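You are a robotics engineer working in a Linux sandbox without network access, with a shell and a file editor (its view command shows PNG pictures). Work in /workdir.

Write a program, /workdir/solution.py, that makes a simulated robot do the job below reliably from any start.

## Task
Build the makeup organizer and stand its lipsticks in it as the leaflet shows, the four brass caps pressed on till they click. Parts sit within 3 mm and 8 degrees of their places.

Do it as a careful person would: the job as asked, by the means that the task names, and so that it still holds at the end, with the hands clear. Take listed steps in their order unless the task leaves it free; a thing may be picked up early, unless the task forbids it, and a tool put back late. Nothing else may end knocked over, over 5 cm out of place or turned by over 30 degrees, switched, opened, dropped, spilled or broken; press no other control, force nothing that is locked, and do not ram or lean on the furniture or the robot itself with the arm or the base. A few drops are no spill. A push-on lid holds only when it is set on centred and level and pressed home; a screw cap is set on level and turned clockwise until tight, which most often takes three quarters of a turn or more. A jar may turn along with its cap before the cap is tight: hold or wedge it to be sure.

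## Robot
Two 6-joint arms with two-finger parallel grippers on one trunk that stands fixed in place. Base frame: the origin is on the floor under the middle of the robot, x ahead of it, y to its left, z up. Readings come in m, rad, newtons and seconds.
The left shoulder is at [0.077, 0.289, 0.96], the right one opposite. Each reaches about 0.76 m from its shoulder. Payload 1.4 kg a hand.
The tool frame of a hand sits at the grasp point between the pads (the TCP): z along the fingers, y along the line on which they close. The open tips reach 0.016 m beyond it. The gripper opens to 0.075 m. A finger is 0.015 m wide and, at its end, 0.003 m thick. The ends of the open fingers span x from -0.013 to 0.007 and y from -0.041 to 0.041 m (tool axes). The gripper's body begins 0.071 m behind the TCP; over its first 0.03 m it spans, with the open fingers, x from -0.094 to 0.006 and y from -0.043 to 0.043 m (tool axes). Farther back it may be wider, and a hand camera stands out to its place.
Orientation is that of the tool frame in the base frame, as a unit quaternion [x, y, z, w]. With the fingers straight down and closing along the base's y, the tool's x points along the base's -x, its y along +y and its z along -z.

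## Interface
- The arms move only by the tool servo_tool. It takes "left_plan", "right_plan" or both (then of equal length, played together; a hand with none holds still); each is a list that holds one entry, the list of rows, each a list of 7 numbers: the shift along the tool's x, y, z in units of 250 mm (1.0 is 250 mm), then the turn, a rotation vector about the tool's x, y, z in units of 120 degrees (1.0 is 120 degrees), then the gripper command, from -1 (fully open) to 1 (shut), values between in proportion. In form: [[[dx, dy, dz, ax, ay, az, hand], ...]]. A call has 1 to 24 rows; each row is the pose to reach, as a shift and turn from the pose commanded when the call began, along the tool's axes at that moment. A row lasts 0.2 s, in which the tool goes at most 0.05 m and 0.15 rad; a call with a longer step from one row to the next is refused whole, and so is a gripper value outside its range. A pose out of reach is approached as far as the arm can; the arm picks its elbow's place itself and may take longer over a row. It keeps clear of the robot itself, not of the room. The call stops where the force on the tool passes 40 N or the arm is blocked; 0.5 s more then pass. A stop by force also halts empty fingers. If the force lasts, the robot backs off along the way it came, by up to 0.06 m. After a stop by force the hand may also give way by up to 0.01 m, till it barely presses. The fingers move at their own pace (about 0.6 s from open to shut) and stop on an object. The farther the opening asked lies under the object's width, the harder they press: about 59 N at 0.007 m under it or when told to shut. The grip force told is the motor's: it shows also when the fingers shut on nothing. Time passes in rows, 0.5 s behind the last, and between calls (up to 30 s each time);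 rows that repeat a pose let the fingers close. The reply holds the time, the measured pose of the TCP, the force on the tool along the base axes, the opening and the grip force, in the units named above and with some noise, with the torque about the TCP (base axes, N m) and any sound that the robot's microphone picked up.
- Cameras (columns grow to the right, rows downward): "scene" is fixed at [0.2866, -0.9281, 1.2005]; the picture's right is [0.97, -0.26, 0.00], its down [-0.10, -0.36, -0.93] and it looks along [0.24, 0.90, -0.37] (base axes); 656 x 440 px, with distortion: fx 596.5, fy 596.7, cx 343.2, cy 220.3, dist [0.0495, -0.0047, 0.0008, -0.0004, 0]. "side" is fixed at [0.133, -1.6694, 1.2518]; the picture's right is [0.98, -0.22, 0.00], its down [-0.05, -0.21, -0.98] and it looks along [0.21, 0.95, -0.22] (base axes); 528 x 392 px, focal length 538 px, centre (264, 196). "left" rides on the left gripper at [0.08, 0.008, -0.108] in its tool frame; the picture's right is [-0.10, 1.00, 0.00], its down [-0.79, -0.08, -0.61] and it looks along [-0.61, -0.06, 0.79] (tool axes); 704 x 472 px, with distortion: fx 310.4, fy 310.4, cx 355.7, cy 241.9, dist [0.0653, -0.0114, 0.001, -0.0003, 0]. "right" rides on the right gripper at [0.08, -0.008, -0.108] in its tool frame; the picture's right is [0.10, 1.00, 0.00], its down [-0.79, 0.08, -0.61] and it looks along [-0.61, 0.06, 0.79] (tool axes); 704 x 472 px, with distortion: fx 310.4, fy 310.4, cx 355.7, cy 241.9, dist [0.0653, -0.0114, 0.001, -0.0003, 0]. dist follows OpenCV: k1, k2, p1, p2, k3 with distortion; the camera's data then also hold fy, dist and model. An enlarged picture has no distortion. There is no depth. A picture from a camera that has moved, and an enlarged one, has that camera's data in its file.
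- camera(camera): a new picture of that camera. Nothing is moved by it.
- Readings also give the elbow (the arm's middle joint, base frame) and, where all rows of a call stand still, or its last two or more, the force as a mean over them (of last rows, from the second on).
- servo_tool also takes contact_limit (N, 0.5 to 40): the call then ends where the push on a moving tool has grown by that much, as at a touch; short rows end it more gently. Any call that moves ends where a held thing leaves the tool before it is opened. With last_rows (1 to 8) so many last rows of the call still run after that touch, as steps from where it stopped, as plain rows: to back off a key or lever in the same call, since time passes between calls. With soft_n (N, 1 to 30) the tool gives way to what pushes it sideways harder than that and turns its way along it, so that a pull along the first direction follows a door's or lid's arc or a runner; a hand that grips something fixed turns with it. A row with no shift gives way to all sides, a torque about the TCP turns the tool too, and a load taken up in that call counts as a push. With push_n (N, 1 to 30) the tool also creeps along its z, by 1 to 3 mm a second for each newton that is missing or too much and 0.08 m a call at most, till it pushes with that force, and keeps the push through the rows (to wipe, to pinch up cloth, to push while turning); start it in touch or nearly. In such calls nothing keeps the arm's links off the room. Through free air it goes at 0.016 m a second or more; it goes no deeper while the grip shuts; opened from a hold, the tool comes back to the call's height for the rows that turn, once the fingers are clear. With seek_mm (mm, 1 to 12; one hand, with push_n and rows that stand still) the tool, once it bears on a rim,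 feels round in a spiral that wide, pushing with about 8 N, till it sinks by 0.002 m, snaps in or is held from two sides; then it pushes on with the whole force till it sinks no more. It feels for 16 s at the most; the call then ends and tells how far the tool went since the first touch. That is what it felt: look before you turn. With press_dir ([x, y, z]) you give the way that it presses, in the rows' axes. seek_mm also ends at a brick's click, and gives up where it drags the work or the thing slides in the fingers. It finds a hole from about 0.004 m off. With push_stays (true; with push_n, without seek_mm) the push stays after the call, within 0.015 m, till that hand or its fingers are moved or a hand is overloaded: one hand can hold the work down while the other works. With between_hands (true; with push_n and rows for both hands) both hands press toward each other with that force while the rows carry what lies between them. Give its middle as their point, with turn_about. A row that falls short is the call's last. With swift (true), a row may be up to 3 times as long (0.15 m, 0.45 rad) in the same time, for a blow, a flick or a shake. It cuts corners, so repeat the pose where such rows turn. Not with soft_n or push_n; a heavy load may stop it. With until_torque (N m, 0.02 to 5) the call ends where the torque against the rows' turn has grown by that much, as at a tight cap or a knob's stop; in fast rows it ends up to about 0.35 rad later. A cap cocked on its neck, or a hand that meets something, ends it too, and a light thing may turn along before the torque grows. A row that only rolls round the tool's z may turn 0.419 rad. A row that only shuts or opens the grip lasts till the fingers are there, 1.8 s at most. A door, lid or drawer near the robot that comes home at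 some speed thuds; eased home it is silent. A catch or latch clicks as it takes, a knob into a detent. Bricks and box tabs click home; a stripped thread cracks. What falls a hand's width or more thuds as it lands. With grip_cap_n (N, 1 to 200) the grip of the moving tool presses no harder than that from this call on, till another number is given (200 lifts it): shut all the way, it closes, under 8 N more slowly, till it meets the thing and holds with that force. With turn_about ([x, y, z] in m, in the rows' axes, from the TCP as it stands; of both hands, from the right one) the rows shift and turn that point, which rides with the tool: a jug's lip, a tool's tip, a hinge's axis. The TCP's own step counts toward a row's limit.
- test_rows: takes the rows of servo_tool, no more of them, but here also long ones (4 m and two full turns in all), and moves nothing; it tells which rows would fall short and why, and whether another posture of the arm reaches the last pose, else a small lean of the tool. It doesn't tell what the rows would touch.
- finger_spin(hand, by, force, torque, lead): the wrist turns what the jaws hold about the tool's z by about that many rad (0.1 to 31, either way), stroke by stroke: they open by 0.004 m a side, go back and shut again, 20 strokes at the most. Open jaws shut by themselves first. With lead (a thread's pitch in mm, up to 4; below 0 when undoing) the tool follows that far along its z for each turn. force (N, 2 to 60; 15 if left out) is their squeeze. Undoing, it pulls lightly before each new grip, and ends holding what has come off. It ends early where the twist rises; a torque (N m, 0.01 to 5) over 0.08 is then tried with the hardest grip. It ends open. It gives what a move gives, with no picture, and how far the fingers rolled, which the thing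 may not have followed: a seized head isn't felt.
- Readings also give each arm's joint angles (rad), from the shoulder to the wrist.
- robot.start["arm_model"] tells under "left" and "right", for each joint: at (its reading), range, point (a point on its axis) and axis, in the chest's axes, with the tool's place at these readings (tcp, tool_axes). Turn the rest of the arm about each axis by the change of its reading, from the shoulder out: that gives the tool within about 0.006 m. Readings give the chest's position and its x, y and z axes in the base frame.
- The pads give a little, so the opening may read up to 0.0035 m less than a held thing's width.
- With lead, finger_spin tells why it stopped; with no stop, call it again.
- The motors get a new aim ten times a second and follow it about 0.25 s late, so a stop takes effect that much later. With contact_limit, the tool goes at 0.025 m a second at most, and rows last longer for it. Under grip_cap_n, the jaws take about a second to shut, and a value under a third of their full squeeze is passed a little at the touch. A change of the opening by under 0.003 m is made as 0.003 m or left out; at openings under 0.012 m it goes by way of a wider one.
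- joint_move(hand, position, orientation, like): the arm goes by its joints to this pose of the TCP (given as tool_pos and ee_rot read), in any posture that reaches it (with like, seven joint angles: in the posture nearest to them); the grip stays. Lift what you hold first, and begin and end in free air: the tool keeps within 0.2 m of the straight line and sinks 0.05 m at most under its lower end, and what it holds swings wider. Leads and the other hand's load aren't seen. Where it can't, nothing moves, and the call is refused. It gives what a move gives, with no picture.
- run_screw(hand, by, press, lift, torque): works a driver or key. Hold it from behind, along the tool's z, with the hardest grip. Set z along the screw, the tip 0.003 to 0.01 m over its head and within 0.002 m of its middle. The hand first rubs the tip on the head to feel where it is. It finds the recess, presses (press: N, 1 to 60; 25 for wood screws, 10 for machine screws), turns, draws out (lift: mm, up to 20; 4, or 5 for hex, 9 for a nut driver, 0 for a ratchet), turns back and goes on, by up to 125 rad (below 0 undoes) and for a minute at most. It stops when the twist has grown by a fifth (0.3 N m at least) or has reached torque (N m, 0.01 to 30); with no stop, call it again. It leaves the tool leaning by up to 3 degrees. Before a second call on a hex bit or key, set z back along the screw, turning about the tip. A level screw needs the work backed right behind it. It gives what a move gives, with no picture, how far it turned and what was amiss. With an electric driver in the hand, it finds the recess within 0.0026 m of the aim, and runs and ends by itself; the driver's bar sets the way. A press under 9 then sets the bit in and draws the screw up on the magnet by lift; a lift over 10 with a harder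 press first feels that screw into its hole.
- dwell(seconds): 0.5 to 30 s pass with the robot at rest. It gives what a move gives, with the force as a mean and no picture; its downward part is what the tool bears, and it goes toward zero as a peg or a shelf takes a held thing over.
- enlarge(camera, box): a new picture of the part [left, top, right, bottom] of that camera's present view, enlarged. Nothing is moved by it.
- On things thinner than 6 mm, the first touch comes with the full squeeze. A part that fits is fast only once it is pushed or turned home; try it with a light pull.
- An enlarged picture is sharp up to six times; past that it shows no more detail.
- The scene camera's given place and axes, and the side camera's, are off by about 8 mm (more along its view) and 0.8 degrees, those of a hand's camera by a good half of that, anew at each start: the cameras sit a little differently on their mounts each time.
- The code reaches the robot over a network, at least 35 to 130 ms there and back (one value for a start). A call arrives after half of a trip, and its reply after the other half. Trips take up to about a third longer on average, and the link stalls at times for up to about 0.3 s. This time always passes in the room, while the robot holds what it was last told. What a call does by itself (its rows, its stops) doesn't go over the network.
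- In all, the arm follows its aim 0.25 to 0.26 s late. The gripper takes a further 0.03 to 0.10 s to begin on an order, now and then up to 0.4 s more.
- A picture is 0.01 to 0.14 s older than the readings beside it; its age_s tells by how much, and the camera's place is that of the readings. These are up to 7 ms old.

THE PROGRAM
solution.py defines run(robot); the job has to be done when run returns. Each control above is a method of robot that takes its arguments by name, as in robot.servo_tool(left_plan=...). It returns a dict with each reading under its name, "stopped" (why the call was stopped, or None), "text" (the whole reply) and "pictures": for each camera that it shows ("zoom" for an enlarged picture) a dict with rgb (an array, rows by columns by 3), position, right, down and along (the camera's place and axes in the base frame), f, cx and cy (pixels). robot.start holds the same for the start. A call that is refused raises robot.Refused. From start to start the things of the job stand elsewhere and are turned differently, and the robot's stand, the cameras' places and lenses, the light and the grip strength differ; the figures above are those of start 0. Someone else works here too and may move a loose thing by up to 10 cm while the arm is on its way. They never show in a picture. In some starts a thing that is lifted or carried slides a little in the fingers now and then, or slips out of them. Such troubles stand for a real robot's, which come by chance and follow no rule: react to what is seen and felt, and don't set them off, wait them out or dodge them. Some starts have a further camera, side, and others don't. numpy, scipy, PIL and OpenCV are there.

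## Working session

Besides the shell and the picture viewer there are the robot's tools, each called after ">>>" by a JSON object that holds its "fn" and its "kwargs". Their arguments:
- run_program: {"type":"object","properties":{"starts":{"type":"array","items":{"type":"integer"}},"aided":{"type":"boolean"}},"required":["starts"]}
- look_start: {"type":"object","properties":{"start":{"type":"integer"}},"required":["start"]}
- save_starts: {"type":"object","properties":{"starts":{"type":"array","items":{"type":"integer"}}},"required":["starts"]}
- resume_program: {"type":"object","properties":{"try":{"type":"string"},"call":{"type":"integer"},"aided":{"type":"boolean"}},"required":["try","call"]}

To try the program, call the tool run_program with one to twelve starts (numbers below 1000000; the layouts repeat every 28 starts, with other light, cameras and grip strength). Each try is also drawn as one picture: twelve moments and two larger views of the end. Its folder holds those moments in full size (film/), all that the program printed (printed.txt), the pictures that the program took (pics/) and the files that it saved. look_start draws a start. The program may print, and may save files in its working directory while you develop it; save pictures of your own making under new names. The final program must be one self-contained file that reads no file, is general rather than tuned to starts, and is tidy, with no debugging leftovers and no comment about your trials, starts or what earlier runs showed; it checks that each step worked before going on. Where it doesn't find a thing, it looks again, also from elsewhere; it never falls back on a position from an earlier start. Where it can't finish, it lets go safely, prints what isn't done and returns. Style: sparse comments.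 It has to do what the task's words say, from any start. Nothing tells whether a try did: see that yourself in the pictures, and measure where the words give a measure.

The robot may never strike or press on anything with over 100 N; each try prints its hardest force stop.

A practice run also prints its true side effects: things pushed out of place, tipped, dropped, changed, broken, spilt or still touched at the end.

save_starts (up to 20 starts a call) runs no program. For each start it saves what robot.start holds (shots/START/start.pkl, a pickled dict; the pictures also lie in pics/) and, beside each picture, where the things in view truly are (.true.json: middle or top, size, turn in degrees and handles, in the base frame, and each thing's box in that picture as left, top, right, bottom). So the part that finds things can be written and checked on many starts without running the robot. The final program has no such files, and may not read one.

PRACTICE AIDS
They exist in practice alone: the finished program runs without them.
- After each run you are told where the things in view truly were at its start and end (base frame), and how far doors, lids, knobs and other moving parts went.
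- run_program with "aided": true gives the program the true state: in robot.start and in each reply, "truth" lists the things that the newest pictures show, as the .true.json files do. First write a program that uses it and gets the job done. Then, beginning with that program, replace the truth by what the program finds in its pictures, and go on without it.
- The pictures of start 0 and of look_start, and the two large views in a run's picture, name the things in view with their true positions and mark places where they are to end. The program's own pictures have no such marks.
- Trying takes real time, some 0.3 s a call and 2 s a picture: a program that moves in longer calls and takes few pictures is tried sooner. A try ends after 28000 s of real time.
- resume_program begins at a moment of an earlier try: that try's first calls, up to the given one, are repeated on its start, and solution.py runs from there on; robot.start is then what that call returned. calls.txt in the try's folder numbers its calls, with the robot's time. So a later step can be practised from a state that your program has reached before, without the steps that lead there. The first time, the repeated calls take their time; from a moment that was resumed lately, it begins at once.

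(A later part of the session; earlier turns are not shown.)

>>> {"fn": "run_program", "kwargs": {"starts": [0,5,7,11,12,16,18,19], "aided": true}}

```text
start 0: the program ran to its end; ended at 57 s after 24 calls; force stops 0; side effects: none; picture: runs/022_start0/film.png
truly, at the start (base frame, m): organizer base middle [0.602, -0.023, 0.78], turned -78.0 degrees; bamboo wall panel middle [0.464, -0.219, 0.773], turned -83.0 degrees; bamboo wall panel middle [0.469, -0.264, 0.773], turned -83.0 degrees; bamboo wall panel middle [0.475, -0.309, 0.773], turned -83.0 degrees; organizer deck middle [0.642, 0.331, 0.755], turned -94.0 degrees; small pink drawer middle [0.47, 0.469, 0.763], turned -10.0 degrees; small pink drawer middle [0.457, 0.236, 0.763], turned 124.0 degrees; long divider middle [0.641, -0.252, 0.762], turned -3.0 degrees; short divider middle [0.48, -0.348, 0.762], turned -83.0 degrees; short divider middle [0.485, -0.388, 0.762], turned -83.0 degrees; framed mirror panel middle [0.681, -0.254, 0.8], turned -93.0 degrees; green brush cup middle [0.612, -0.446, 0.777], turned 54.0 degrees; red lipstick tube middle [0.451, 0.023, 0.778], turned -92.0 degrees; purple lipstick tube middle [0.43, 0.079, 0.778], turned 45.0 degrees; orange lipstick tube middle [0.459, -0.099, 0.778], turned -102.0 degrees; brass rod cap middle [0.411, -0.007, 0.747], turned -62.0 degrees
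truly, at the end (base frame, m): organizer base middle [0.602, -0.023, 0.78], turned -78.0 degrees; bamboo wall panel middle [0.464, -0.219, 0.773], turned -83.0 degrees; bamboo wall panel middle [0.469, -0.264, 0.773], turned -83.0 degrees; bamboo wall panel middle [0.475, -0.309, 0.773], turned -83.0 degrees; organizer deck middle [0.642, 0.331, 0.755], turned -94.0 degrees; small pink drawer middle [0.47, 0.469, 0.763], turned -10.0 degrees; small pink drawer middle [0.457, 0.236, 0.763], turned 124.0 degrees; long divider middle [0.641, -0.252, 0.762], turned -3.0 degrees; short divider middle [0.48, -0.348, 0.762], turned -83.0 degrees; short divider middle [0.485, -0.388, 0.762], turned -83.0 degrees; framed mirror panel middle [0.681, -0.254, 0.8], turned -93.0 degrees; green brush cup middle [0.612, -0.446, 0.777], turned 54.0 degrees; red lipstick tube middle [0.451, 0.023, 0.778], turned -92.0 degrees; purple lipstick tube middle [0.43, 0.079, 0.778], turned 45.0 degrees; orange lipstick tube middle [0.459, -0.099, 0.778], turned -102.0 degrees; brass rod cap middle [0.411, -0.007, 0.747], turned -62.0 degrees
[ WARN:0@93.405] global loadsave.cpp:1063 imwrite_ Unsupported depth image for selected encoder is fallbacked to CV_8U.
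[] [[0.43, -0.03], [0.39, -0.2], [0.58, -0.36], [0.64, -0.36]]

start 5: the program ran to its end; ended at 52 s after 24 calls; force stops 0; side effects: none; picture: runs/022_start5/film.png
truly, at the start (base frame, m): organizer base middle [0.602, 0.145, 0.78], turned -75.0 degrees; bamboo wall panel middle [0.52, -0.098, 0.773], turned -80.0 degrees; bamboo wall panel middle [0.528, -0.142, 0.773], turned -80.0 degrees; bamboo wall panel middle [0.535, -0.187, 0.773], turned -80.0 degrees; organizer deck middle [0.711, 0.55, 0.755], turned -176.0 degrees; small pink drawer middle [0.426, 0.543, 0.763], turned -134.0 degrees; small pink drawer middle [0.462, 0.397, 0.763], turned -99.0 degrees; long divider middle [0.674, -0.09, 0.762], turned -9.0 degrees; short divider middle [0.542, -0.226, 0.762], turned -80.0 degrees; short divider middle [0.549, -0.265, 0.762], turned -80.0 degrees; framed mirror panel middle [0.714, -0.096, 0.8], turned -99.0 degrees; green brush cup middle [0.683, -0.258, 0.777], turned -153.0 degrees; red lipstick tube middle [0.395, 0.023, 0.778], turned 150.0 degrees; purple lipstick tube middle [0.466, 0.096, 0.778], turned 103.0 degrees; orange lipstick tube middle [0.467, 0.171, 0.778], turned 75.0 degrees; brass rod cap middle [0.391, -0.232, 0.747], turned -91.0 degrees
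truly, at the end (base frame, m): organizer base middle [0.602, 0.145, 0.78], turned -75.0 degrees; bamboo wall panel middle [0.52, -0.098, 0.773], turned -80.0 degrees; bamboo wall panel middle [0.528, -0.142, 0.773], turned -80.0 degrees; bamboo wall panel middle [0.535, -0.187, 0.773], turned -80.0 degrees; organizer deck middle [0.711, 0.55, 0.755], turned -176.0 degrees; small pink drawer middle [0.426, 0.543, 0.763], turned -134.0 degrees; small pink drawer middle [0.462, 0.397, 0.763], turned -99.0 degrees; long divider middle [0.674, -0.09, 0.762], turned -9.0 degrees; short divider middle [0.542, -0.226, 0.762], turned -80.0 degrees; short divider middle [0.549, -0.265, 0.762], turned -80.0 degrees; framed mirror panel middle [0.714, -0.096, 0.8], turned -99.0 degrees; green brush cup middle [0.683, -0.258, 0.777], turned -153.0 degrees; red lipstick tube middle [0.395, 0.023, 0.778], turned 150.0 degrees; purple lipstick tube middle [0.466, 0.096, 0.778], turned 103.0 degrees; orange lipstick tube middle [0.467, 0.171, 0.778], turned 75.0 degrees; brass rod cap middle [0.391, -0.232, 0.747], turned -91.0 degrees
[ WARN:0@88.299] global loadsave.cpp:1063 imwrite_ Unsupported depth image for selected encoder is fallbacked to CV_8U.
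[] [[0.41, 0.32], [0.46, 0.04], [0.4, -0.23], [0.46, 0.04]]

start 7: the program ran to its end; ended at 52 s after 24 calls; force stops 0; side effects: none; picture: runs/022_start7/film.png
truly, at the start (base frame, m): organizer base middle [0.559, 0.158, 0.78], turned -99.0 degrees; bamboo wall panel middle [0.471, -0.054, 0.773], turned -86.0 degrees; bamboo wall panel middle [0.474, -0.099, 0.773], turned -86.0 degrees; bamboo wall panel middle [0.477, -0.143, 0.773], turned -86.0 degrees; organizer deck middle [0.598, 0.498, 0.755], turned -75.0 degrees; small pink drawer middle [0.403, 0.544, 0.763], turned 121.0 degrees; small pink drawer middle [0.423, 0.392, 0.763], turned 4.0 degrees; long divider middle [0.597, -0.111, 0.762], turned -4.0 degrees; short divider middle [0.479, -0.183, 0.762], turned -86.0 degrees; short divider middle [0.482, -0.223, 0.762], turned -86.0 degrees; framed mirror panel middle [0.637, -0.114, 0.8], turned -94.0 degrees; green brush cup middle [0.327, -0.036, 0.777], turned 20.0 degrees; red lipstick tube middle [0.375, 0.053, 0.778], turned -56.0 degrees; purple lipstick tube middle [0.311, 0.144, 0.778], turned 149.0 degrees; orange lipstick tube middle [0.43, 0.118, 0.778], turned 70.0 degrees; brass rod cap middle [0.67, -0.034, 0.747], turned 142.0 degrees
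truly, at the end (base frame, m): organizer base middle [0.559, 0.158, 0.78], turned -99.0 degrees; bamboo wall panel middle [0.471, -0.054, 0.773], turned -86.0 degrees; bamboo wall panel middle [0.474, -0.099, 0.773], turned -86.0 degrees; bamboo wall panel middle [0.477, -0.143, 0.773], turned -86.0 degrees; organizer deck middle [0.598, 0.498, 0.755], turned -75.0 degrees; small pink drawer middle [0.403, 0.544, 0.763], turned 121.0 degrees; small pink drawer middle [0.423, 0.392, 0.763], turned 4.0 degrees; long divider middle [0.597, -0.111, 0.762], turned -4.0 degrees; short divider middle [0.479, -0.183, 0.762], turned -86.0 degrees; short divider middle [0.482, -0.223, 0.762], turned -86.0 degrees; framed mirror panel middle [0.637, -0.114, 0.8], turned -94.0 degrees; green brush cup middle [0.327, -0.036, 0.777], turned 20.0 degrees; red lipstick tube middle [0.375, 0.053, 0.778], turned -56.0 degrees; purple lipstick tube middle [0.311, 0.144, 0.778], turned 149.0 degrees; orange lipstick tube middle [0.43, 0.118, 0.778], turned 70.0 degrees; brass rod cap middle [0.67, -0.034, 0.747], turned 142.0 degrees
[ WARN:0@89.536] global loadsave.cpp:1063 imwrite_ Unsupported depth image for selected encoder is fallbacked to CV_8U.
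[] [[0.33, -0.14], [0.41, -0.17], [0.68, -0.02], [0.44, -0.32]]

start 11: the program ran to its end; ended at 52 s after 24 calls; force stops 0; side effects: none; picture: runs/022_start11/film.png
truly, at the start (base frame, m): organizer base middle [0.514, 0.247, 0.78], turned -83.0 degrees; bamboo wall panel middle [0.412, 0.032, 0.773], turned -124.0 degrees; bamboo wall panel middle [0.387, -0.005, 0.773], turned -124.0 degrees; bamboo wall panel middle [0.362, -0.043, 0.773], turned -124.0 degrees; organizer deck middle [0.518, 0.558, 0.755], turned -89.0 degrees; small pink drawer middle [0.329, 0.718, 0.763], turned 154.0 degrees; small pink drawer middle [0.347, 0.462, 0.763], turned -76.0 degrees; long divider middle [0.505, -0.026, 0.762], turned -1.0 degrees; short divider middle [0.34, -0.076, 0.762], turned -124.0 degrees; short divider middle [0.317, -0.109, 0.762], turned -124.0 degrees; framed mirror panel middle [0.545, -0.027, 0.8], turned -91.0 degrees; green brush cup middle [0.517, -0.187, 0.777], turned 166.0 degrees; red lipstick tube middle [0.309, 0.243, 0.778], turned 20.0 degrees; purple lipstick tube middle [0.361, 0.246, 0.778], turned 14.0 degrees; orange lipstick tube middle [0.274, 0.329, 0.778], turned 102.0 degrees; brass rod cap middle [0.649, 0.021, 0.747], turned -50.0 degrees
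truly, at the end (base frame, m): organizer base middle [0.514, 0.247, 0.78], turned -83.0 degrees; bamboo wall panel middle [0.412, 0.032, 0.773], turned -124.0 degrees; bamboo wall panel middle [0.387, -0.005, 0.773], turned -124.0 degrees; bamboo wall panel middle [0.362, -0.043, 0.773], turned -124.0 degrees; organizer deck middle [0.518, 0.558, 0.755], turned -89.0 degrees; small pink drawer middle [0.329, 0.718, 0.763], turned 154.0 degrees; small pink drawer middle [0.347, 0.462, 0.763], turned -76.0 degrees; long divider middle [0.505, -0.026, 0.762], turned -1.0 degrees; short divider middle [0.34, -0.076, 0.762], turned -124.0 degrees; short divider middle [0.317, -0.109, 0.762], turned -124.0 degrees; framed mirror panel middle [0.545, -0.027, 0.8], turned -91.0 degrees; green brush cup middle [0.517, -0.187, 0.777], turned 166.0 degrees; red lipstick tube middle [0.309, 0.243, 0.778], turned 20.0 degrees; purple lipstick tube middle [0.361, 0.246, 0.778], turned 14.0 degrees; orange lipstick tube middle [0.274, 0.329, 0.778], turned 102.0 degrees; brass rod cap middle [0.649, 0.021, 0.747], turned -50.0 degrees
[ WARN:0@89.803] global loadsave.cpp:1063 imwrite_ Unsupported depth image for selected encoder is fallbacked to CV_8U.
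[] [[0.32, -0.21], [0.65, 0.03], [0.65, 0.03], [0.65, 0.03]]

start 12: the program ran to its end; ended at 50 s after 23 calls; force stops 0; side effects: none; picture: runs/022_start12/film.png
truly, at the start (base frame, m): organizer base middle [0.656, 0.11, 0.78], turned -95.0 degrees; bamboo wall panel middle [0.498, -0.06, 0.773], turned -93.0 degrees; bamboo wall panel middle [0.496, -0.105, 0.773], turned -93.0 degrees; bamboo wall panel middle [0.494, -0.15, 0.773], turned -93.0 degrees; organizer deck middle [0.785, 0.363, 0.755], turned -12.0 degrees; small pink drawer middle [0.555, 0.553, 0.763], turned -2.0 degrees; small pink drawer middle [0.536, 0.33, 0.763], turned -98.0 degrees; long divider middle [0.599, -0.146, 0.762], turned -11.0 degrees; short divider middle [0.492, -0.19, 0.762], turned -93.0 degrees; short divider middle [0.49, -0.23, 0.762], turned -93.0 degrees; framed mirror panel middle [0.638, -0.153, 0.8], turned -101.0 degrees; green brush cup middle [0.733, -0.295, 0.777], turned -149.0 degrees; red lipstick tube middle [0.435, 0.134, 0.778], turned 87.0 degrees; purple lipstick tube middle [0.773, 0.031, 0.778], turned -103.0 degrees; orange lipstick tube middle [0.463, 0.023, 0.778], turned 67.0 degrees; brass rod cap middle [0.488, 0.113, 0.747], turned 113.0 degrees
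truly, at the end (base frame, m): organizer base middle [0.656, 0.11, 0.78], turned -95.0 degrees; bamboo wall panel middle [0.498, -0.06, 0.773], turned -93.0 degrees; bamboo wall panel middle [0.496, -0.105, 0.773], turned -93.0 degrees; bamboo wall panel middle [0.494, -0.15, 0.773], turned -93.0 degrees; organizer deck middle [0.785, 0.363, 0.755], turned -12.0 degrees; small pink drawer middle [0.555, 0.553, 0.763], turned -2.0 degrees; small pink drawer middle [0.536, 0.33, 0.763], turned -98.0 degrees; long divider middle [0.599, -0.146, 0.762], turned -11.0 degrees; short divider middle [0.492, -0.19, 0.762], turned -93.0 degrees; short divider middle [0.49, -0.23, 0.762], turned -93.0 degrees; framed mirror panel middle [0.638, -0.153, 0.8], turned -101.0 degrees; green brush cup middle [0.733, -0.295, 0.777], turned -149.0 degrees; red lipstick tube middle [0.435, 0.134, 0.778], turned 87.0 degrees; purple lipstick tube middle [0.773, 0.031, 0.778], turned -103.0 degrees; orange lipstick tube middle [0.463, 0.023, 0.778], turned 67.0 degrees; brass rod cap middle [0.488, 0.113, 0.747], turned 113.0 degrees
[ WARN:0@88.943] global loadsave.cpp:1063 imwrite_ Unsupported depth image for selected encoder is fallbacked to CV_8U.
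[] [[0.4, 0.02], [0.45, -0.33], [0.47, 0.1], [0.48, -0.35]]

start 16: the program ran to its end; ended at 49 s after 23 calls; force stops 0; side effects: none; picture: runs/022_start16/film.png
truly, at the start (base frame, m): organizer base middle [0.584, 0.004, 0.78], turned -87.0 degrees; bamboo wall panel middle [0.529, -0.218, 0.773], turned -87.0 degrees; bamboo wall panel middle [0.531, -0.263, 0.773], turned -87.0 degrees; bamboo wall panel middle [0.534, -0.308, 0.773], turned -87.0 degrees; organizer deck middle [0.744, 0.395, 0.755], turned -98.0 degrees; small pink drawer middle [0.462, 0.406, 0.763], turned -62.0 degrees; small pink drawer middle [0.443, 0.231, 0.763], turned 174.0 degrees; long divider middle [0.665, -0.296, 0.762], turned -39.0 degrees; short divider middle [0.536, -0.348, 0.762], turned -87.0 degrees; short divider middle [0.538, -0.388, 0.762], turned -87.0 degrees; framed mirror panel middle [0.696, -0.322, 0.8], turned -129.0 degrees; green brush cup middle [0.392, -0.293, 0.777], turned -63.0 degrees; red lipstick tube middle [0.479, 0.019, 0.778], turned -108.0 degrees; purple lipstick tube middle [0.706, -0.018, 0.778], turned -53.0 degrees; orange lipstick tube middle [0.352, 0.274, 0.778], turned 113.0 degrees; brass rod cap middle [0.429, -0.066, 0.747], turned 33.0 degrees
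truly, at the end (base frame, m): organizer base middle [0.584, 0.004, 0.78], turned -87.0 degrees; bamboo wall panel middle [0.529, -0.218, 0.773], turned -87.0 degrees; bamboo wall panel middle [0.531, -0.263, 0.773], turned -87.0 degrees; bamboo wall panel middle [0.534, -0.308, 0.773], turned -87.0 degrees; organizer deck middle [0.744, 0.395, 0.755], turned -98.0 degrees; small pink drawer middle [0.462, 0.406, 0.763], turned -62.0 degrees; small pink drawer middle [0.443, 0.231, 0.763], turned 174.0 degrees; long divider middle [0.665, -0.296, 0.762], turned -39.0 degrees; short divider middle [0.536, -0.348, 0.762], turned -87.0 degrees; short divider middle [0.538, -0.388, 0.762], turned -87.0 degrees; framed mirror panel middle [0.696, -0.322, 0.8], turned -129.0 degrees; green brush cup middle [0.392, -0.293, 0.777], turned -63.0 degrees; red lipstick tube middle [0.479, 0.019, 0.778], turned -108.0 degrees; purple lipstick tube middle [0.706, -0.018, 0.778], turned -53.0 degrees; orange lipstick tube middle [0.352, 0.274, 0.778], turned 113.0 degrees; brass rod cap middle [0.429, -0.066, 0.747], turned 33.0 degrees
[ WARN:0@92.688] global loadsave.cpp:1063 imwrite_ Unsupported depth image for selected encoder is fallbacked to CV_8U.
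[] [[0.41, -0.06], [0.34, -0.03], [0.41, 0.07], [0.41, -0.06]]

start 18: the program ran to its end; ended at 58 s after 24 calls; force stops 0; side effects: none; picture: runs/022_start18/film.png
truly, at the start (base frame, m): organizer base middle [0.458, 0.0, 0.78], turned -95.0 degrees; bamboo wall panel middle [0.5, -0.199, 0.773], turned -105.0 degrees; bamboo wall panel middle [0.488, -0.242, 0.773], turned -105.0 degrees; bamboo wall panel middle [0.476, -0.285, 0.773], turned -105.0 degrees; organizer deck middle [0.628, 0.307, 0.755], turned 174.0 degrees; small pink drawer middle [0.411, 0.455, 0.763], turned 85.0 degrees; small pink drawer middle [0.376, 0.246, 0.763], turned -76.0 degrees; long divider middle [0.581, -0.331, 0.762], turned 7.0 degrees; short divider middle [0.465, -0.324, 0.762], turned -105.0 degrees; short divider middle [0.454, -0.362, 0.762], turned -105.0 degrees; framed mirror panel middle [0.621, -0.327, 0.8], turned -83.0 degrees; green brush cup middle [0.625, -0.466, 0.777], turned -146.0 degrees; red lipstick tube middle [0.52, 0.195, 0.778], turned -105.0 degrees; purple lipstick tube middle [0.565, -0.095, 0.778], turned 9.0 degrees; orange lipstick tube middle [0.312, -0.002, 0.778], turned -59.0 degrees; brass rod cap middle [0.412, -0.438, 0.747], turned 155.0 degrees
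truly, at the end (base frame, m): organizer base middle [0.458, 0.0, 0.78], turned -95.0 degrees; bamboo wall panel middle [0.5, -0.199, 0.773], turned -105.0 degrees; bamboo wall panel middle [0.488, -0.242, 0.773], turned -105.0 degrees; bamboo wall panel middle [0.476, -0.285, 0.773], turned -105.0 degrees; organizer deck middle [0.628, 0.307, 0.755], turned 174.0 degrees; small pink drawer middle [0.411, 0.455, 0.763], turned 85.0 degrees; small pink drawer middle [0.376, 0.246, 0.763], turned -76.0 degrees; long divider middle [0.581, -0.331, 0.762], turned 7.0 degrees; short divider middle [0.465, -0.324, 0.762], turned -105.0 degrees; short divider middle [0.454, -0.362, 0.762], turned -105.0 degrees; framed mirror panel middle [0.621, -0.327, 0.8], turned -83.0 degrees; green brush cup middle [0.625, -0.466, 0.777], turned -146.0 degrees; red lipstick tube middle [0.52, 0.195, 0.778], turned -105.0 degrees; purple lipstick tube middle [0.565, -0.095, 0.778], turned 9.0 degrees; orange lipstick tube middle [0.312, -0.002, 0.778], turned -59.0 degrees; brass rod cap middle [0.412, -0.438, 0.747], turned 155.0 degrees
[ WARN:0@93.764] global loadsave.cpp:1063 imwrite_ Unsupported depth image for selected encoder is fallbacked to CV_8U.
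[] [[0.36, -0.12], [0.44, -0.41], [0.38, -0.31], [0.45, -0.48]]

start 19: the program ran to its end; ended at 51 s after 23 calls; force stops 0; side effects: none; picture: runs/022_start19/film.png
truly, at the start (base frame, m): organizer base middle [0.579, -0.072, 0.78], turned -7.0 degrees; bamboo wall panel middle [0.538, -0.194, 0.773], turned -85.0 degrees; bamboo wall panel middle [0.542, -0.239, 0.773], turned -85.0 degrees; bamboo wall panel middle [0.547, -0.283, 0.773], turned -85.0 degrees; organizer deck middle [0.64, 0.199, 0.755], turned 87.0 degrees; small pink drawer middle [0.446, 0.444, 0.763], turned -160.0 degrees; small pink drawer middle [0.46, 0.269, 0.763], turned -73.0 degrees; long divider middle [0.657, -0.271, 0.762], turned 22.0 degrees; short divider middle [0.551, -0.323, 0.762], turned -85.0 degrees; short divider middle [0.554, -0.363, 0.762], turned -85.0 degrees; framed mirror panel middle [0.694, -0.256, 0.8], turned -68.0 degrees; green brush cup middle [0.382, -0.304, 0.777], turned -19.0 degrees; red lipstick tube middle [0.44, 0.058, 0.778], turned -103.0 degrees; purple lipstick tube middle [0.439, -0.423, 0.778], turned -82.0 degrees; orange lipstick tube middle [0.405, 0.001, 0.778], turned 173.0 degrees; brass rod cap middle [0.465, -0.372, 0.747], turned -176.0 degrees
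truly, at the end (base frame, m): organizer base middle [0.579, -0.072, 0.78], turned -7.0 degrees; bamboo wall panel middle [0.538, -0.194, 0.773], turned -85.0 degrees; bamboo wall panel middle [0.542, -0.239, 0.773], turned -85.0 degrees; bamboo wall panel middle [0.547, -0.283, 0.773], turned -85.0 degrees; organizer deck middle [0.64, 0.199, 0.755], turned 87.0 degrees; small pink drawer middle [0.446, 0.444, 0.763], turned -160.0 degrees; small pink drawer middle [0.46, 0.269, 0.763], turned -73.0 degrees; long divider middle [0.657, -0.271, 0.762], turned 22.0 degrees; short divider middle [0.551, -0.323, 0.762], turned -85.0 degrees; short divider middle [0.554, -0.363, 0.762], turned -85.0 degrees; framed mirror panel middle [0.694, -0.256, 0.8], turned -68.0 degrees; green brush cup middle [0.382, -0.304, 0.777], turned -19.0 degrees; red lipstick tube middle [0.44, 0.058, 0.778], turned -103.0 degrees; purple lipstick tube middle [0.439, -0.423, 0.778], turned -82.0 degrees; orange lipstick tube middle [0.405, 0.001, 0.778], turned 173.0 degrees; brass rod cap middle [0.465, -0.372, 0.747], turned -176.0 degrees
[ WARN:0@87.926] global loadsave.cpp:1063 imwrite_ Unsupported depth image for selected encoder is fallbacked to CV_8U.
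[] [[0.39, -0.14], [0.47, -0.37], [0.66, -0.38], [0.43, -0.36]]
```

>>> {"fn": "run_program", "kwargs": {"starts": [20,21,22,23,24,25,26,27], "aided": true}}

```text
start 20: the program ran to its end; ended at 53 s after 24 calls; force stops 0; side effects: none; picture: runs/023_start20/film.png
truly, at the start (base frame, m): organizer base middle [0.628, -0.042, 0.78], turned -99.0 degrees; bamboo wall panel middle [0.54, -0.301, 0.773], turned -95.0 degrees; bamboo wall panel middle [0.536, -0.345, 0.773], turned -95.0 degrees; bamboo wall panel middle [0.531, -0.39, 0.773], turned -95.0 degrees; organizer deck middle [0.645, 0.324, 0.755], turned 112.0 degrees; small pink drawer middle [0.417, 0.351, 0.763], turned 104.0 degrees; small pink drawer middle [0.418, 0.155, 0.763], turned -84.0 degrees; long divider middle [0.748, -0.267, 0.762], turned -2.0 degrees; short divider middle [0.528, -0.43, 0.762], turned -95.0 degrees; short divider middle [0.524, -0.47, 0.762], turned -95.0 degrees; framed mirror panel middle [0.788, -0.268, 0.8], turned -92.0 degrees; green brush cup middle [0.419, -0.286, 0.777], turned -98.0 degrees; red lipstick tube middle [0.516, 0.111, 0.778], turned -89.0 degrees; purple lipstick tube middle [0.474, -0.042, 0.778], turned -20.0 degrees; orange lipstick tube middle [0.447, -0.103, 0.778], turned 69.0 degrees; brass rod cap middle [0.513, -0.202, 0.747], turned -175.0 degrees
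truly, at the end (base frame, m): organizer base middle [0.628, -0.042, 0.78], turned -99.0 degrees; bamboo wall panel middle [0.54, -0.301, 0.773], turned -95.0 degrees; bamboo wall panel middle [0.536, -0.345, 0.773], turned -95.0 degrees; bamboo wall panel middle [0.531, -0.39, 0.773], turned -95.0 degrees; organizer deck middle [0.645, 0.324, 0.755], turned 112.0 degrees; small pink drawer middle [0.417, 0.351, 0.763], turned 104.0 degrees; small pink drawer middle [0.418, 0.155, 0.763], turned -84.0 degrees; long divider middle [0.748, -0.267, 0.762], turned -2.0 degrees; short divider middle [0.528, -0.43, 0.762], turned -95.0 degrees; short divider middle [0.524, -0.47, 0.762], turned -95.0 degrees; framed mirror panel middle [0.788, -0.268, 0.8], turned -92.0 degrees; green brush cup middle [0.419, -0.286, 0.777], turned -98.0 degrees; red lipstick tube middle [0.516, 0.111, 0.778], turned -89.0 degrees; purple lipstick tube middle [0.474, -0.042, 0.778], turned -20.0 degrees; orange lipstick tube middle [0.447, -0.103, 0.778], turned 69.0 degrees; brass rod cap middle [0.513, -0.202, 0.747], turned -175.0 degrees
[ WARN:0@88.183] global loadsave.cpp:1063 imwrite_ Unsupported depth image for selected encoder is fallbacked to CV_8U.
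[] [[0.38, -0.12], [0.4, -0.22], [0.44, -0.21], [0.49, -0.21]]

start 21: the program ran to its end; ended at 141 s after 63 calls; force stops 0; side effects: none; picture: runs/023_start21/film.png
truly, at the start (base frame, m): organizer base middle [0.557, -0.108, 0.78], turned 95.0 degrees; bamboo wall panel middle [0.472, -0.296, 0.773], turned -97.0 degrees; bamboo wall panel middle [0.466, -0.341, 0.773], turned -97.0 degrees; bamboo wall panel middle [0.461, -0.385, 0.773], turned -97.0 degrees; organizer deck middle [0.573, 0.218, 0.755], turned -90.0 degrees; small pink drawer middle [0.402, 0.272, 0.763], turned -89.0 degrees; small pink drawer middle [0.381, 0.133, 0.763], turned -103.0 degrees; long divider middle [0.681, -0.318, 0.762], turned 12.0 degrees; short divider middle [0.456, -0.425, 0.762], turned -97.0 degrees; short divider middle [0.451, -0.465, 0.762], turned -97.0 degrees; framed mirror panel middle [0.72, -0.31, 0.8], turned -78.0 degrees; green brush cup middle [0.671, -0.536, 0.777], turned 133.0 degrees; red lipstick tube middle [0.407, -0.092, 0.778], turned -163.0 degrees; purple lipstick tube middle [0.333, -0.449, 0.778], turned 160.0 degrees; orange lipstick tube middle [0.423, -0.224, 0.778], turned -175.0 degrees; brass rod cap middle [0.314, -0.549, 0.747], turned 8.0 degrees
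truly, at the end (base frame, m): organizer base middle [0.557, -0.108, 0.78], turned 95.0 degrees; bamboo wall panel middle [0.472, -0.296, 0.773], turned -97.0 degrees; bamboo wall panel middle [0.466, -0.341, 0.773], turned -97.0 degrees; bamboo wall panel middle [0.461, -0.385, 0.773], turned -97.0 degrees; organizer deck middle [0.573, 0.218, 0.755], turned -90.0 degrees; small pink drawer middle [0.402, 0.272, 0.763], turned -89.0 degrees; small pink drawer middle [0.381, 0.133, 0.763], turned -103.0 degrees; long divider middle [0.681, -0.318, 0.762], turned 12.0 degrees; short divider middle [0.456, -0.425, 0.762], turned -97.0 degrees; short divider middle [0.451, -0.465, 0.762], turned -97.0 degrees; framed mirror panel middle [0.72, -0.31, 0.8], turned -78.0 degrees; green brush cup middle [0.671, -0.536, 0.777], turned 133.0 degrees; red lipstick tube middle [0.407, -0.092, 0.778], turned -163.0 degrees; purple lipstick tube middle [0.333, -0.449, 0.778], turned 160.0 degrees; orange lipstick tube middle [0.423, -0.224, 0.778], turned -175.0 degrees; brass rod cap middle [0.314, -0.549, 0.747], turned 8.0 degrees
[ WARN:0@180.881] global loadsave.cpp:1063 imwrite_ Unsupported depth image for selected encoder is fallbacked to CV_8U.
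[] [[0.49, -0.06], [0.59, -0.31], [0.65, -0.34], [0.33, -0.54]]

start 22: the program ran to its end; ended at 51 s after 24 calls; force stops 0; side effects: none; picture: runs/023_start22/film.png
truly, at the start (base frame, m): organizer base middle [0.609, 0.03, 0.78], turned -87.0 degrees; bamboo wall panel middle [0.525, -0.16, 0.773], turned -90.0 degrees; bamboo wall panel middle [0.525, -0.205, 0.773], turned -90.0 degrees; bamboo wall panel middle [0.525, -0.25, 0.773], turned -90.0 degrees; organizer deck middle [0.729, 0.395, 0.755], turned -124.0 degrees; small pink drawer middle [0.497, 0.461, 0.763], turned 47.0 degrees; small pink drawer middle [0.395, 0.287, 0.763], turned -129.0 degrees; long divider middle [0.663, -0.224, 0.762], turned 20.0 degrees; short divider middle [0.525, -0.29, 0.762], turned -90.0 degrees; short divider middle [0.525, -0.33, 0.762], turned -90.0 degrees; framed mirror panel middle [0.701, -0.21, 0.8], turned -70.0 degrees; green brush cup middle [0.441, -0.365, 0.777], turned -119.0 degrees; red lipstick tube middle [0.487, 0.119, 0.778], turned 68.0 degrees; purple lipstick tube middle [0.371, -0.088, 0.778], turned -45.0 degrees; orange lipstick tube middle [0.637, 0.202, 0.778], turned 2.0 degrees; brass rod cap middle [0.477, 0.043, 0.747], turned 79.0 degrees
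truly, at the end (base frame, m): organizer base middle [0.609, 0.03, 0.78], turned -87.0 degrees; bamboo wall panel middle [0.525, -0.16, 0.773], turned -90.0 degrees; bamboo wall panel middle [0.525, -0.205, 0.773], turned -90.0 degrees; bamboo wall panel middle [0.525, -0.25, 0.773], turned -90.0 degrees; organizer deck middle [0.729, 0.395, 0.755], turned -124.0 degrees; small pink drawer middle [0.497, 0.461, 0.763], turned 47.0 degrees; small pink drawer middle [0.395, 0.287, 0.763], turned -129.0 degrees; long divider middle [0.663, -0.224, 0.762], turned 20.0 degrees; short divider middle [0.525, -0.29, 0.762], turned -90.0 degrees; short divider middle [0.525, -0.33, 0.762], turned -90.0 degrees; framed mirror panel middle [0.701, -0.21, 0.8], turned -70.0 degrees; green brush cup middle [0.441, -0.365, 0.777], turned -119.0 degrees; red lipstick tube middle [0.487, 0.119, 0.778], turned 68.0 degrees; purple lipstick tube middle [0.371, -0.088, 0.778], turned -45.0 degrees; orange lipstick tube middle [0.637, 0.202, 0.778], turned 2.0 degrees; brass rod cap middle [0.477, 0.043, 0.747], turned 79.0 degrees
[ WARN:0@89.417] global loadsave.cpp:1063 imwrite_ Unsupported depth image for selected encoder is fallbacked to CV_8U.
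[] [[0.48, 0.04], [0.43, -0.29], [0.39, 0.1], [0.51, -0.1]]

start 23: the program ran to its end; ended at 51 s after 24 calls; force stops 0; side effects: none; picture: runs/023_start23/film.png
truly, at the start (base frame, m): organizer base middle [0.598, 0.099, 0.78], turned 2.0 degrees; bamboo wall panel middle [0.491, -0.127, 0.773], turned -69.0 degrees; bamboo wall panel middle [0.508, -0.169, 0.773], turned -69.0 degrees; bamboo wall panel middle [0.524, -0.211, 0.773], turned -69.0 degrees; organizer deck middle [0.614, 0.339, 0.755], turned -90.0 degrees; small pink drawer middle [0.459, 0.455, 0.763], turned -159.0 degrees; small pink drawer middle [0.464, 0.263, 0.763], turned -176.0 degrees; long divider middle [0.663, -0.174, 0.762], turned 22.0 degrees; short divider middle [0.539, -0.248, 0.762], turned -69.0 degrees; short divider middle [0.554, -0.285, 0.762], turned -69.0 degrees; framed mirror panel middle [0.7, -0.159, 0.8], turned -68.0 degrees; green brush cup middle [0.459, -0.418, 0.777], turned 171.0 degrees; red lipstick tube middle [0.776, 0.324, 0.778], turned -143.0 degrees; purple lipstick tube middle [0.372, 0.084, 0.778], turned -164.0 degrees; orange lipstick tube middle [0.395, -0.084, 0.778], turned 163.0 degrees; brass rod cap middle [0.378, 0.024, 0.747], turned 171.0 degrees
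truly, at the end (base frame, m): organizer base middle [0.598, 0.099, 0.78], turned 2.0 degrees; bamboo wall panel middle [0.491, -0.127, 0.773], turned -69.0 degrees; bamboo wall panel middle [0.508, -0.169, 0.773], turned -69.0 degrees; bamboo wall panel middle [0.524, -0.211, 0.773], turned -69.0 degrees; organizer deck middle [0.614, 0.339, 0.755], turned -90.0 degrees; small pink drawer middle [0.459, 0.455, 0.763], turned -159.0 degrees; small pink drawer middle [0.464, 0.263, 0.763], turned -176.0 degrees; long divider middle [0.663, -0.174, 0.762], turned 22.0 degrees; short divider middle [0.539, -0.248, 0.762], turned -69.0 degrees; short divider middle [0.554, -0.285, 0.762], turned -69.0 degrees; framed mirror panel middle [0.7, -0.159, 0.8], turned -68.0 degrees; green brush cup middle [0.459, -0.418, 0.777], turned 171.0 degrees; red lipstick tube middle [0.776, 0.324, 0.778], turned -143.0 degrees; purple lipstick tube middle [0.372, 0.084, 0.778], turned -164.0 degrees; orange lipstick tube middle [0.395, -0.084, 0.778], turned 163.0 degrees; brass rod cap middle [0.378, 0.024, 0.747], turned 171.0 degrees
[ WARN:0@86.542] global loadsave.cpp:1063 imwrite_ Unsupported depth image for selected encoder is fallbacked to CV_8U.
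[] [[0.39, -0.02], [0.42, -0.22], [0.38, 0.02], [0.51, -0.37]]

start 24: the program ran to its end; ended at 51 s after 23 calls; force stops 0; side effects: none; picture: runs/023_start24/film.png
truly, at the start (base frame, m): organizer base middle [0.601, 0.016, 0.78], turned -175.0 degrees; bamboo wall panel middle [0.533, -0.203, 0.773], turned -86.0 degrees; bamboo wall panel middle [0.537, -0.248, 0.773], turned -86.0 degrees; bamboo wall panel middle [0.54, -0.293, 0.773], turned -86.0 degrees; organizer deck middle [0.626, 0.354, 0.755], turned -86.0 degrees; small pink drawer middle [0.468, 0.459, 0.763], turned 15.0 degrees; small pink drawer middle [0.437, 0.295, 0.763], turned -93.0 degrees; long divider middle [0.71, -0.194, 0.762], turned -11.0 degrees; short divider middle [0.543, -0.332, 0.762], turned -86.0 degrees; short divider middle [0.546, -0.372, 0.762], turned -86.0 degrees; framed mirror panel middle [0.749, -0.202, 0.8], turned -101.0 degrees; green brush cup middle [0.619, -0.125, 0.777], turned -70.0 degrees; red lipstick tube middle [0.39, -0.053, 0.778], turned -168.0 degrees; purple lipstick tube middle [0.377, -0.292, 0.778], turned 72.0 degrees; orange lipstick tube middle [0.423, 0.142, 0.778], turned -42.0 degrees; brass rod cap middle [0.48, 0.156, 0.747], turned -18.0 degrees
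truly, at the end (base frame, m): organizer base middle [0.601, 0.016, 0.78], turned -175.0 degrees; bamboo wall panel middle [0.533, -0.203, 0.773], turned -86.0 degrees; bamboo wall panel middle [0.537, -0.248, 0.773], turned -86.0 degrees; bamboo wall panel middle [0.54, -0.293, 0.773], turned -86.0 degrees; organizer deck middle [0.626, 0.354, 0.755], turned -86.0 degrees; small pink drawer middle [0.468, 0.459, 0.763], turned 15.0 degrees; small pink drawer middle [0.437, 0.295, 0.763], turned -93.0 degrees; long divider middle [0.71, -0.194, 0.762], turned -11.0 degrees; short divider middle [0.543, -0.332, 0.762], turned -86.0 degrees; short divider middle [0.546, -0.372, 0.762], turned -86.0 degrees; framed mirror panel middle [0.749, -0.202, 0.8], turned -101.0 degrees; green brush cup middle [0.619, -0.125, 0.777], turned -70.0 degrees; red lipstick tube middle [0.39, -0.053, 0.778], turned -168.0 degrees; purple lipstick tube middle [0.377, -0.292, 0.778], turned 72.0 degrees; orange lipstick tube middle [0.423, 0.142, 0.778], turned -42.0 degrees; brass rod cap middle [0.48, 0.156, 0.747], turned -18.0 degrees
[ WARN:0@85.173] global loadsave.cpp:1063 imwrite_ Unsupported depth image for selected encoder is fallbacked to CV_8U.
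[] [[0.38, 0.03], [0.45, -0.14], [0.46, 0.16], [0.51, -0.09]]

start 25: the program ran to its end; ended at 48 s after 23 calls; force stops 0; side effects: none; picture: runs/023_start25/film.png
truly, at the start (base frame, m): organizer base middle [0.575, 0.028, 0.78], turned -87.0 degrees; bamboo wall panel middle [0.525, -0.16, 0.773], turned -90.0 degrees; bamboo wall panel middle [0.525, -0.205, 0.773], turned -90.0 degrees; bamboo wall panel middle [0.525, -0.25, 0.773], turned -90.0 degrees; organizer deck middle [0.742, 0.429, 0.755], turned 155.0 degrees; small pink drawer middle [0.484, 0.499, 0.763], turned -167.0 degrees; small pink drawer middle [0.422, 0.3, 0.763], turned -72.0 degrees; long divider middle [0.686, -0.125, 0.762], turned -2.0 degrees; short divider middle [0.525, -0.29, 0.762], turned -90.0 degrees; short divider middle [0.525, -0.33, 0.762], turned -90.0 degrees; framed mirror panel middle [0.726, -0.126, 0.8], turned -92.0 degrees; green brush cup middle [0.651, -0.448, 0.777], turned -152.0 degrees; red lipstick tube middle [0.429, -0.064, 0.778], turned -16.0 degrees; purple lipstick tube middle [0.382, -0.27, 0.778], turned 41.0 degrees; orange lipstick tube middle [0.444, 0.098, 0.778], turned 95.0 degrees; brass rod cap middle [0.396, 0.214, 0.747], turned 21.0 degrees
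truly, at the end (base frame, m): organizer base middle [0.575, 0.028, 0.78], turned -87.0 degrees; bamboo wall panel middle [0.525, -0.16, 0.773], turned -90.0 degrees; bamboo wall panel middle [0.525, -0.205, 0.773], turned -90.0 degrees; bamboo wall panel middle [0.525, -0.25, 0.773], turned -90.0 degrees; organizer deck middle [0.742, 0.429, 0.755], turned 155.0 degrees; small pink drawer middle [0.484, 0.499, 0.763], turned -167.0 degrees; small pink drawer middle [0.422, 0.3, 0.763], turned -72.0 degrees; long divider middle [0.686, -0.125, 0.762], turned -2.0 degrees; short divider middle [0.525, -0.29, 0.762], turned -90.0 degrees; short divider middle [0.525, -0.33, 0.762], turned -90.0 degrees; framed mirror panel middle [0.726, -0.126, 0.8], turned -92.0 degrees; green brush cup middle [0.651, -0.448, 0.777], turned -152.0 degrees; red lipstick tube middle [0.429, -0.064, 0.778], turned -16.0 degrees; purple lipstick tube middle [0.382, -0.27, 0.778], turned 41.0 degrees; orange lipstick tube middle [0.444, 0.098, 0.778], turned 95.0 degrees; brass rod cap middle [0.396, 0.214, 0.747], turned 21.0 degrees
[ WARN:0@81.612] global loadsave.cpp:1063 imwrite_ Unsupported depth image for selected encoder is fallbacked to CV_8U.
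[] [[0.4, -0.26], [0.36, 0.24], [0.45, -0.07], [0.65, 0.04]]

start 26: the program ran to its end; ended at 50 s after 23 calls; force stops 0; side effects: none; picture: runs/023_start26/film.png
truly, at the start (base frame, m): organizer base middle [0.541, 0.021, 0.78], turned -93.0 degrees; bamboo wall panel middle [0.486, -0.159, 0.773], turned -84.0 degrees; bamboo wall panel middle [0.49, -0.204, 0.773], turned -84.0 degrees; bamboo wall panel middle [0.495, -0.248, 0.773], turned -84.0 degrees; organizer deck middle [0.57, 0.355, 0.755], turned -90.0 degrees; small pink drawer middle [0.367, 0.345, 0.763], turned 164.0 degrees; small pink drawer middle [0.379, 0.088, 0.763], turned 28.0 degrees; long divider middle [0.619, -0.256, 0.762], turned -12.0 degrees; short divider middle [0.499, -0.288, 0.762], turned -84.0 degrees; short divider middle [0.504, -0.328, 0.762], turned -84.0 degrees; framed mirror panel middle [0.658, -0.265, 0.8], turned -102.0 degrees; green brush cup middle [0.439, -0.435, 0.777], turned 174.0 degrees; red lipstick tube middle [0.428, 0.243, 0.778], turned -18.0 degrees; purple lipstick tube middle [0.443, 0.2, 0.778], turned -95.0 degrees; orange lipstick tube middle [0.456, 0.315, 0.778], turned 178.0 degrees; brass rod cap middle [0.338, -0.372, 0.747], turned -124.0 degrees
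truly, at the end (base frame, m): organizer base middle [0.541, 0.021, 0.78], turned -93.0 degrees; bamboo wall panel middle [0.486, -0.159, 0.773], turned -84.0 degrees; bamboo wall panel middle [0.49, -0.204, 0.773], turned -84.0 degrees; bamboo wall panel middle [0.495, -0.248, 0.773], turned -84.0 degrees; organizer deck middle [0.57, 0.355, 0.755], turned -90.0 degrees; small pink drawer middle [0.367, 0.345, 0.763], turned 164.0 degrees; small pink drawer middle [0.379, 0.088, 0.763], turned 28.0 degrees; long divider middle [0.619, -0.256, 0.762], turned -12.0 degrees; short divider middle [0.499, -0.288, 0.762], turned -84.0 degrees; short divider middle [0.504, -0.328, 0.762], turned -84.0 degrees; framed mirror panel middle [0.658, -0.265, 0.8], turned -102.0 degrees; green brush cup middle [0.439, -0.435, 0.777], turned 174.0 degrees; red lipstick tube middle [0.428, 0.243, 0.778], turned -18.0 degrees; purple lipstick tube middle [0.443, 0.2, 0.778], turned -95.0 degrees; orange lipstick tube middle [0.456, 0.315, 0.778], turned 178.0 degrees; brass rod cap middle [0.338, -0.372, 0.747], turned -124.0 degrees
[ WARN:0@85.083] global loadsave.cpp:1063 imwrite_ Unsupported depth image for selected encoder is fallbacked to CV_8U.
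[] [[0.45, -0.09], [0.39, -0.29], [0.35, -0.37], [0.52, -0.47]]

start 27: the program ran to its end; ended at 48 s after 23 calls; force stops 0; side effects: none; picture: runs/023_start27/film.png
truly, at the start (base frame, m): organizer base middle [0.541, -0.086, 0.78], turned -80.0 degrees; bamboo wall panel middle [0.479, -0.287, 0.773], turned -99.0 degrees; bamboo wall panel middle [0.471, -0.332, 0.773], turned -99.0 degrees; bamboo wall panel middle [0.464, -0.376, 0.773], turned -99.0 degrees; organizer deck middle [0.65, 0.316, 0.755], turned -98.0 degrees; small pink drawer middle [0.471, 0.363, 0.763], turned -44.0 degrees; small pink drawer middle [0.381, 0.197, 0.763], turned -69.0 degrees; long divider middle [0.591, -0.332, 0.762], turned -29.0 degrees; short divider middle [0.458, -0.416, 0.762], turned -99.0 degrees; short divider middle [0.451, -0.455, 0.762], turned -99.0 degrees; framed mirror panel middle [0.626, -0.352, 0.8], turned -119.0 degrees; green brush cup middle [0.337, -0.409, 0.777], turned 90.0 degrees; red lipstick tube middle [0.38, 0.05, 0.778], turned -99.0 degrees; purple lipstick tube middle [0.383, -0.015, 0.778], turned 138.0 degrees; orange lipstick tube middle [0.384, -0.118, 0.778], turned -82.0 degrees; brass rod cap middle [0.371, -0.283, 0.747], turned 109.0 degrees
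truly, at the end (base frame, m): organizer base middle [0.541, -0.086, 0.78], turned -80.0 degrees; bamboo wall panel middle [0.479, -0.287, 0.773], turned -99.0 degrees; bamboo wall panel middle [0.471, -0.332, 0.773], turned -99.0 degrees; bamboo wall panel middle [0.464, -0.376, 0.773], turned -99.0 degrees; organizer deck middle [0.65, 0.316, 0.755], turned -98.0 degrees; small pink drawer middle [0.471, 0.363, 0.763], turned -44.0 degrees; small pink drawer middle [0.381, 0.197, 0.763], turned -69.0 degrees; long divider middle [0.591, -0.332, 0.762], turned -29.0 degrees; short divider middle [0.458, -0.416, 0.762], turned -99.0 degrees; short divider middle [0.451, -0.455, 0.762], turned -99.0 degrees; framed mirror panel middle [0.626, -0.352, 0.8], turned -119.0 degrees; green brush cup middle [0.337, -0.409, 0.777], turned 90.0 degrees; red lipstick tube middle [0.38, 0.05, 0.778], turned -99.0 degrees; purple lipstick tube middle [0.383, -0.015, 0.778], turned 138.0 degrees; orange lipstick tube middle [0.384, -0.118, 0.778], turned -82.0 degrees; brass rod cap middle [0.371, -0.283, 0.747], turned 109.0 degrees
[ WARN:0@86.885] global loadsave.cpp:1063 imwrite_ Unsupported depth image for selected encoder is fallbacked to CV_8U.
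[] [[0.42, -0.08], [0.34, -0.14], [0.37, -0.28], [0.41, -0.17]]
```

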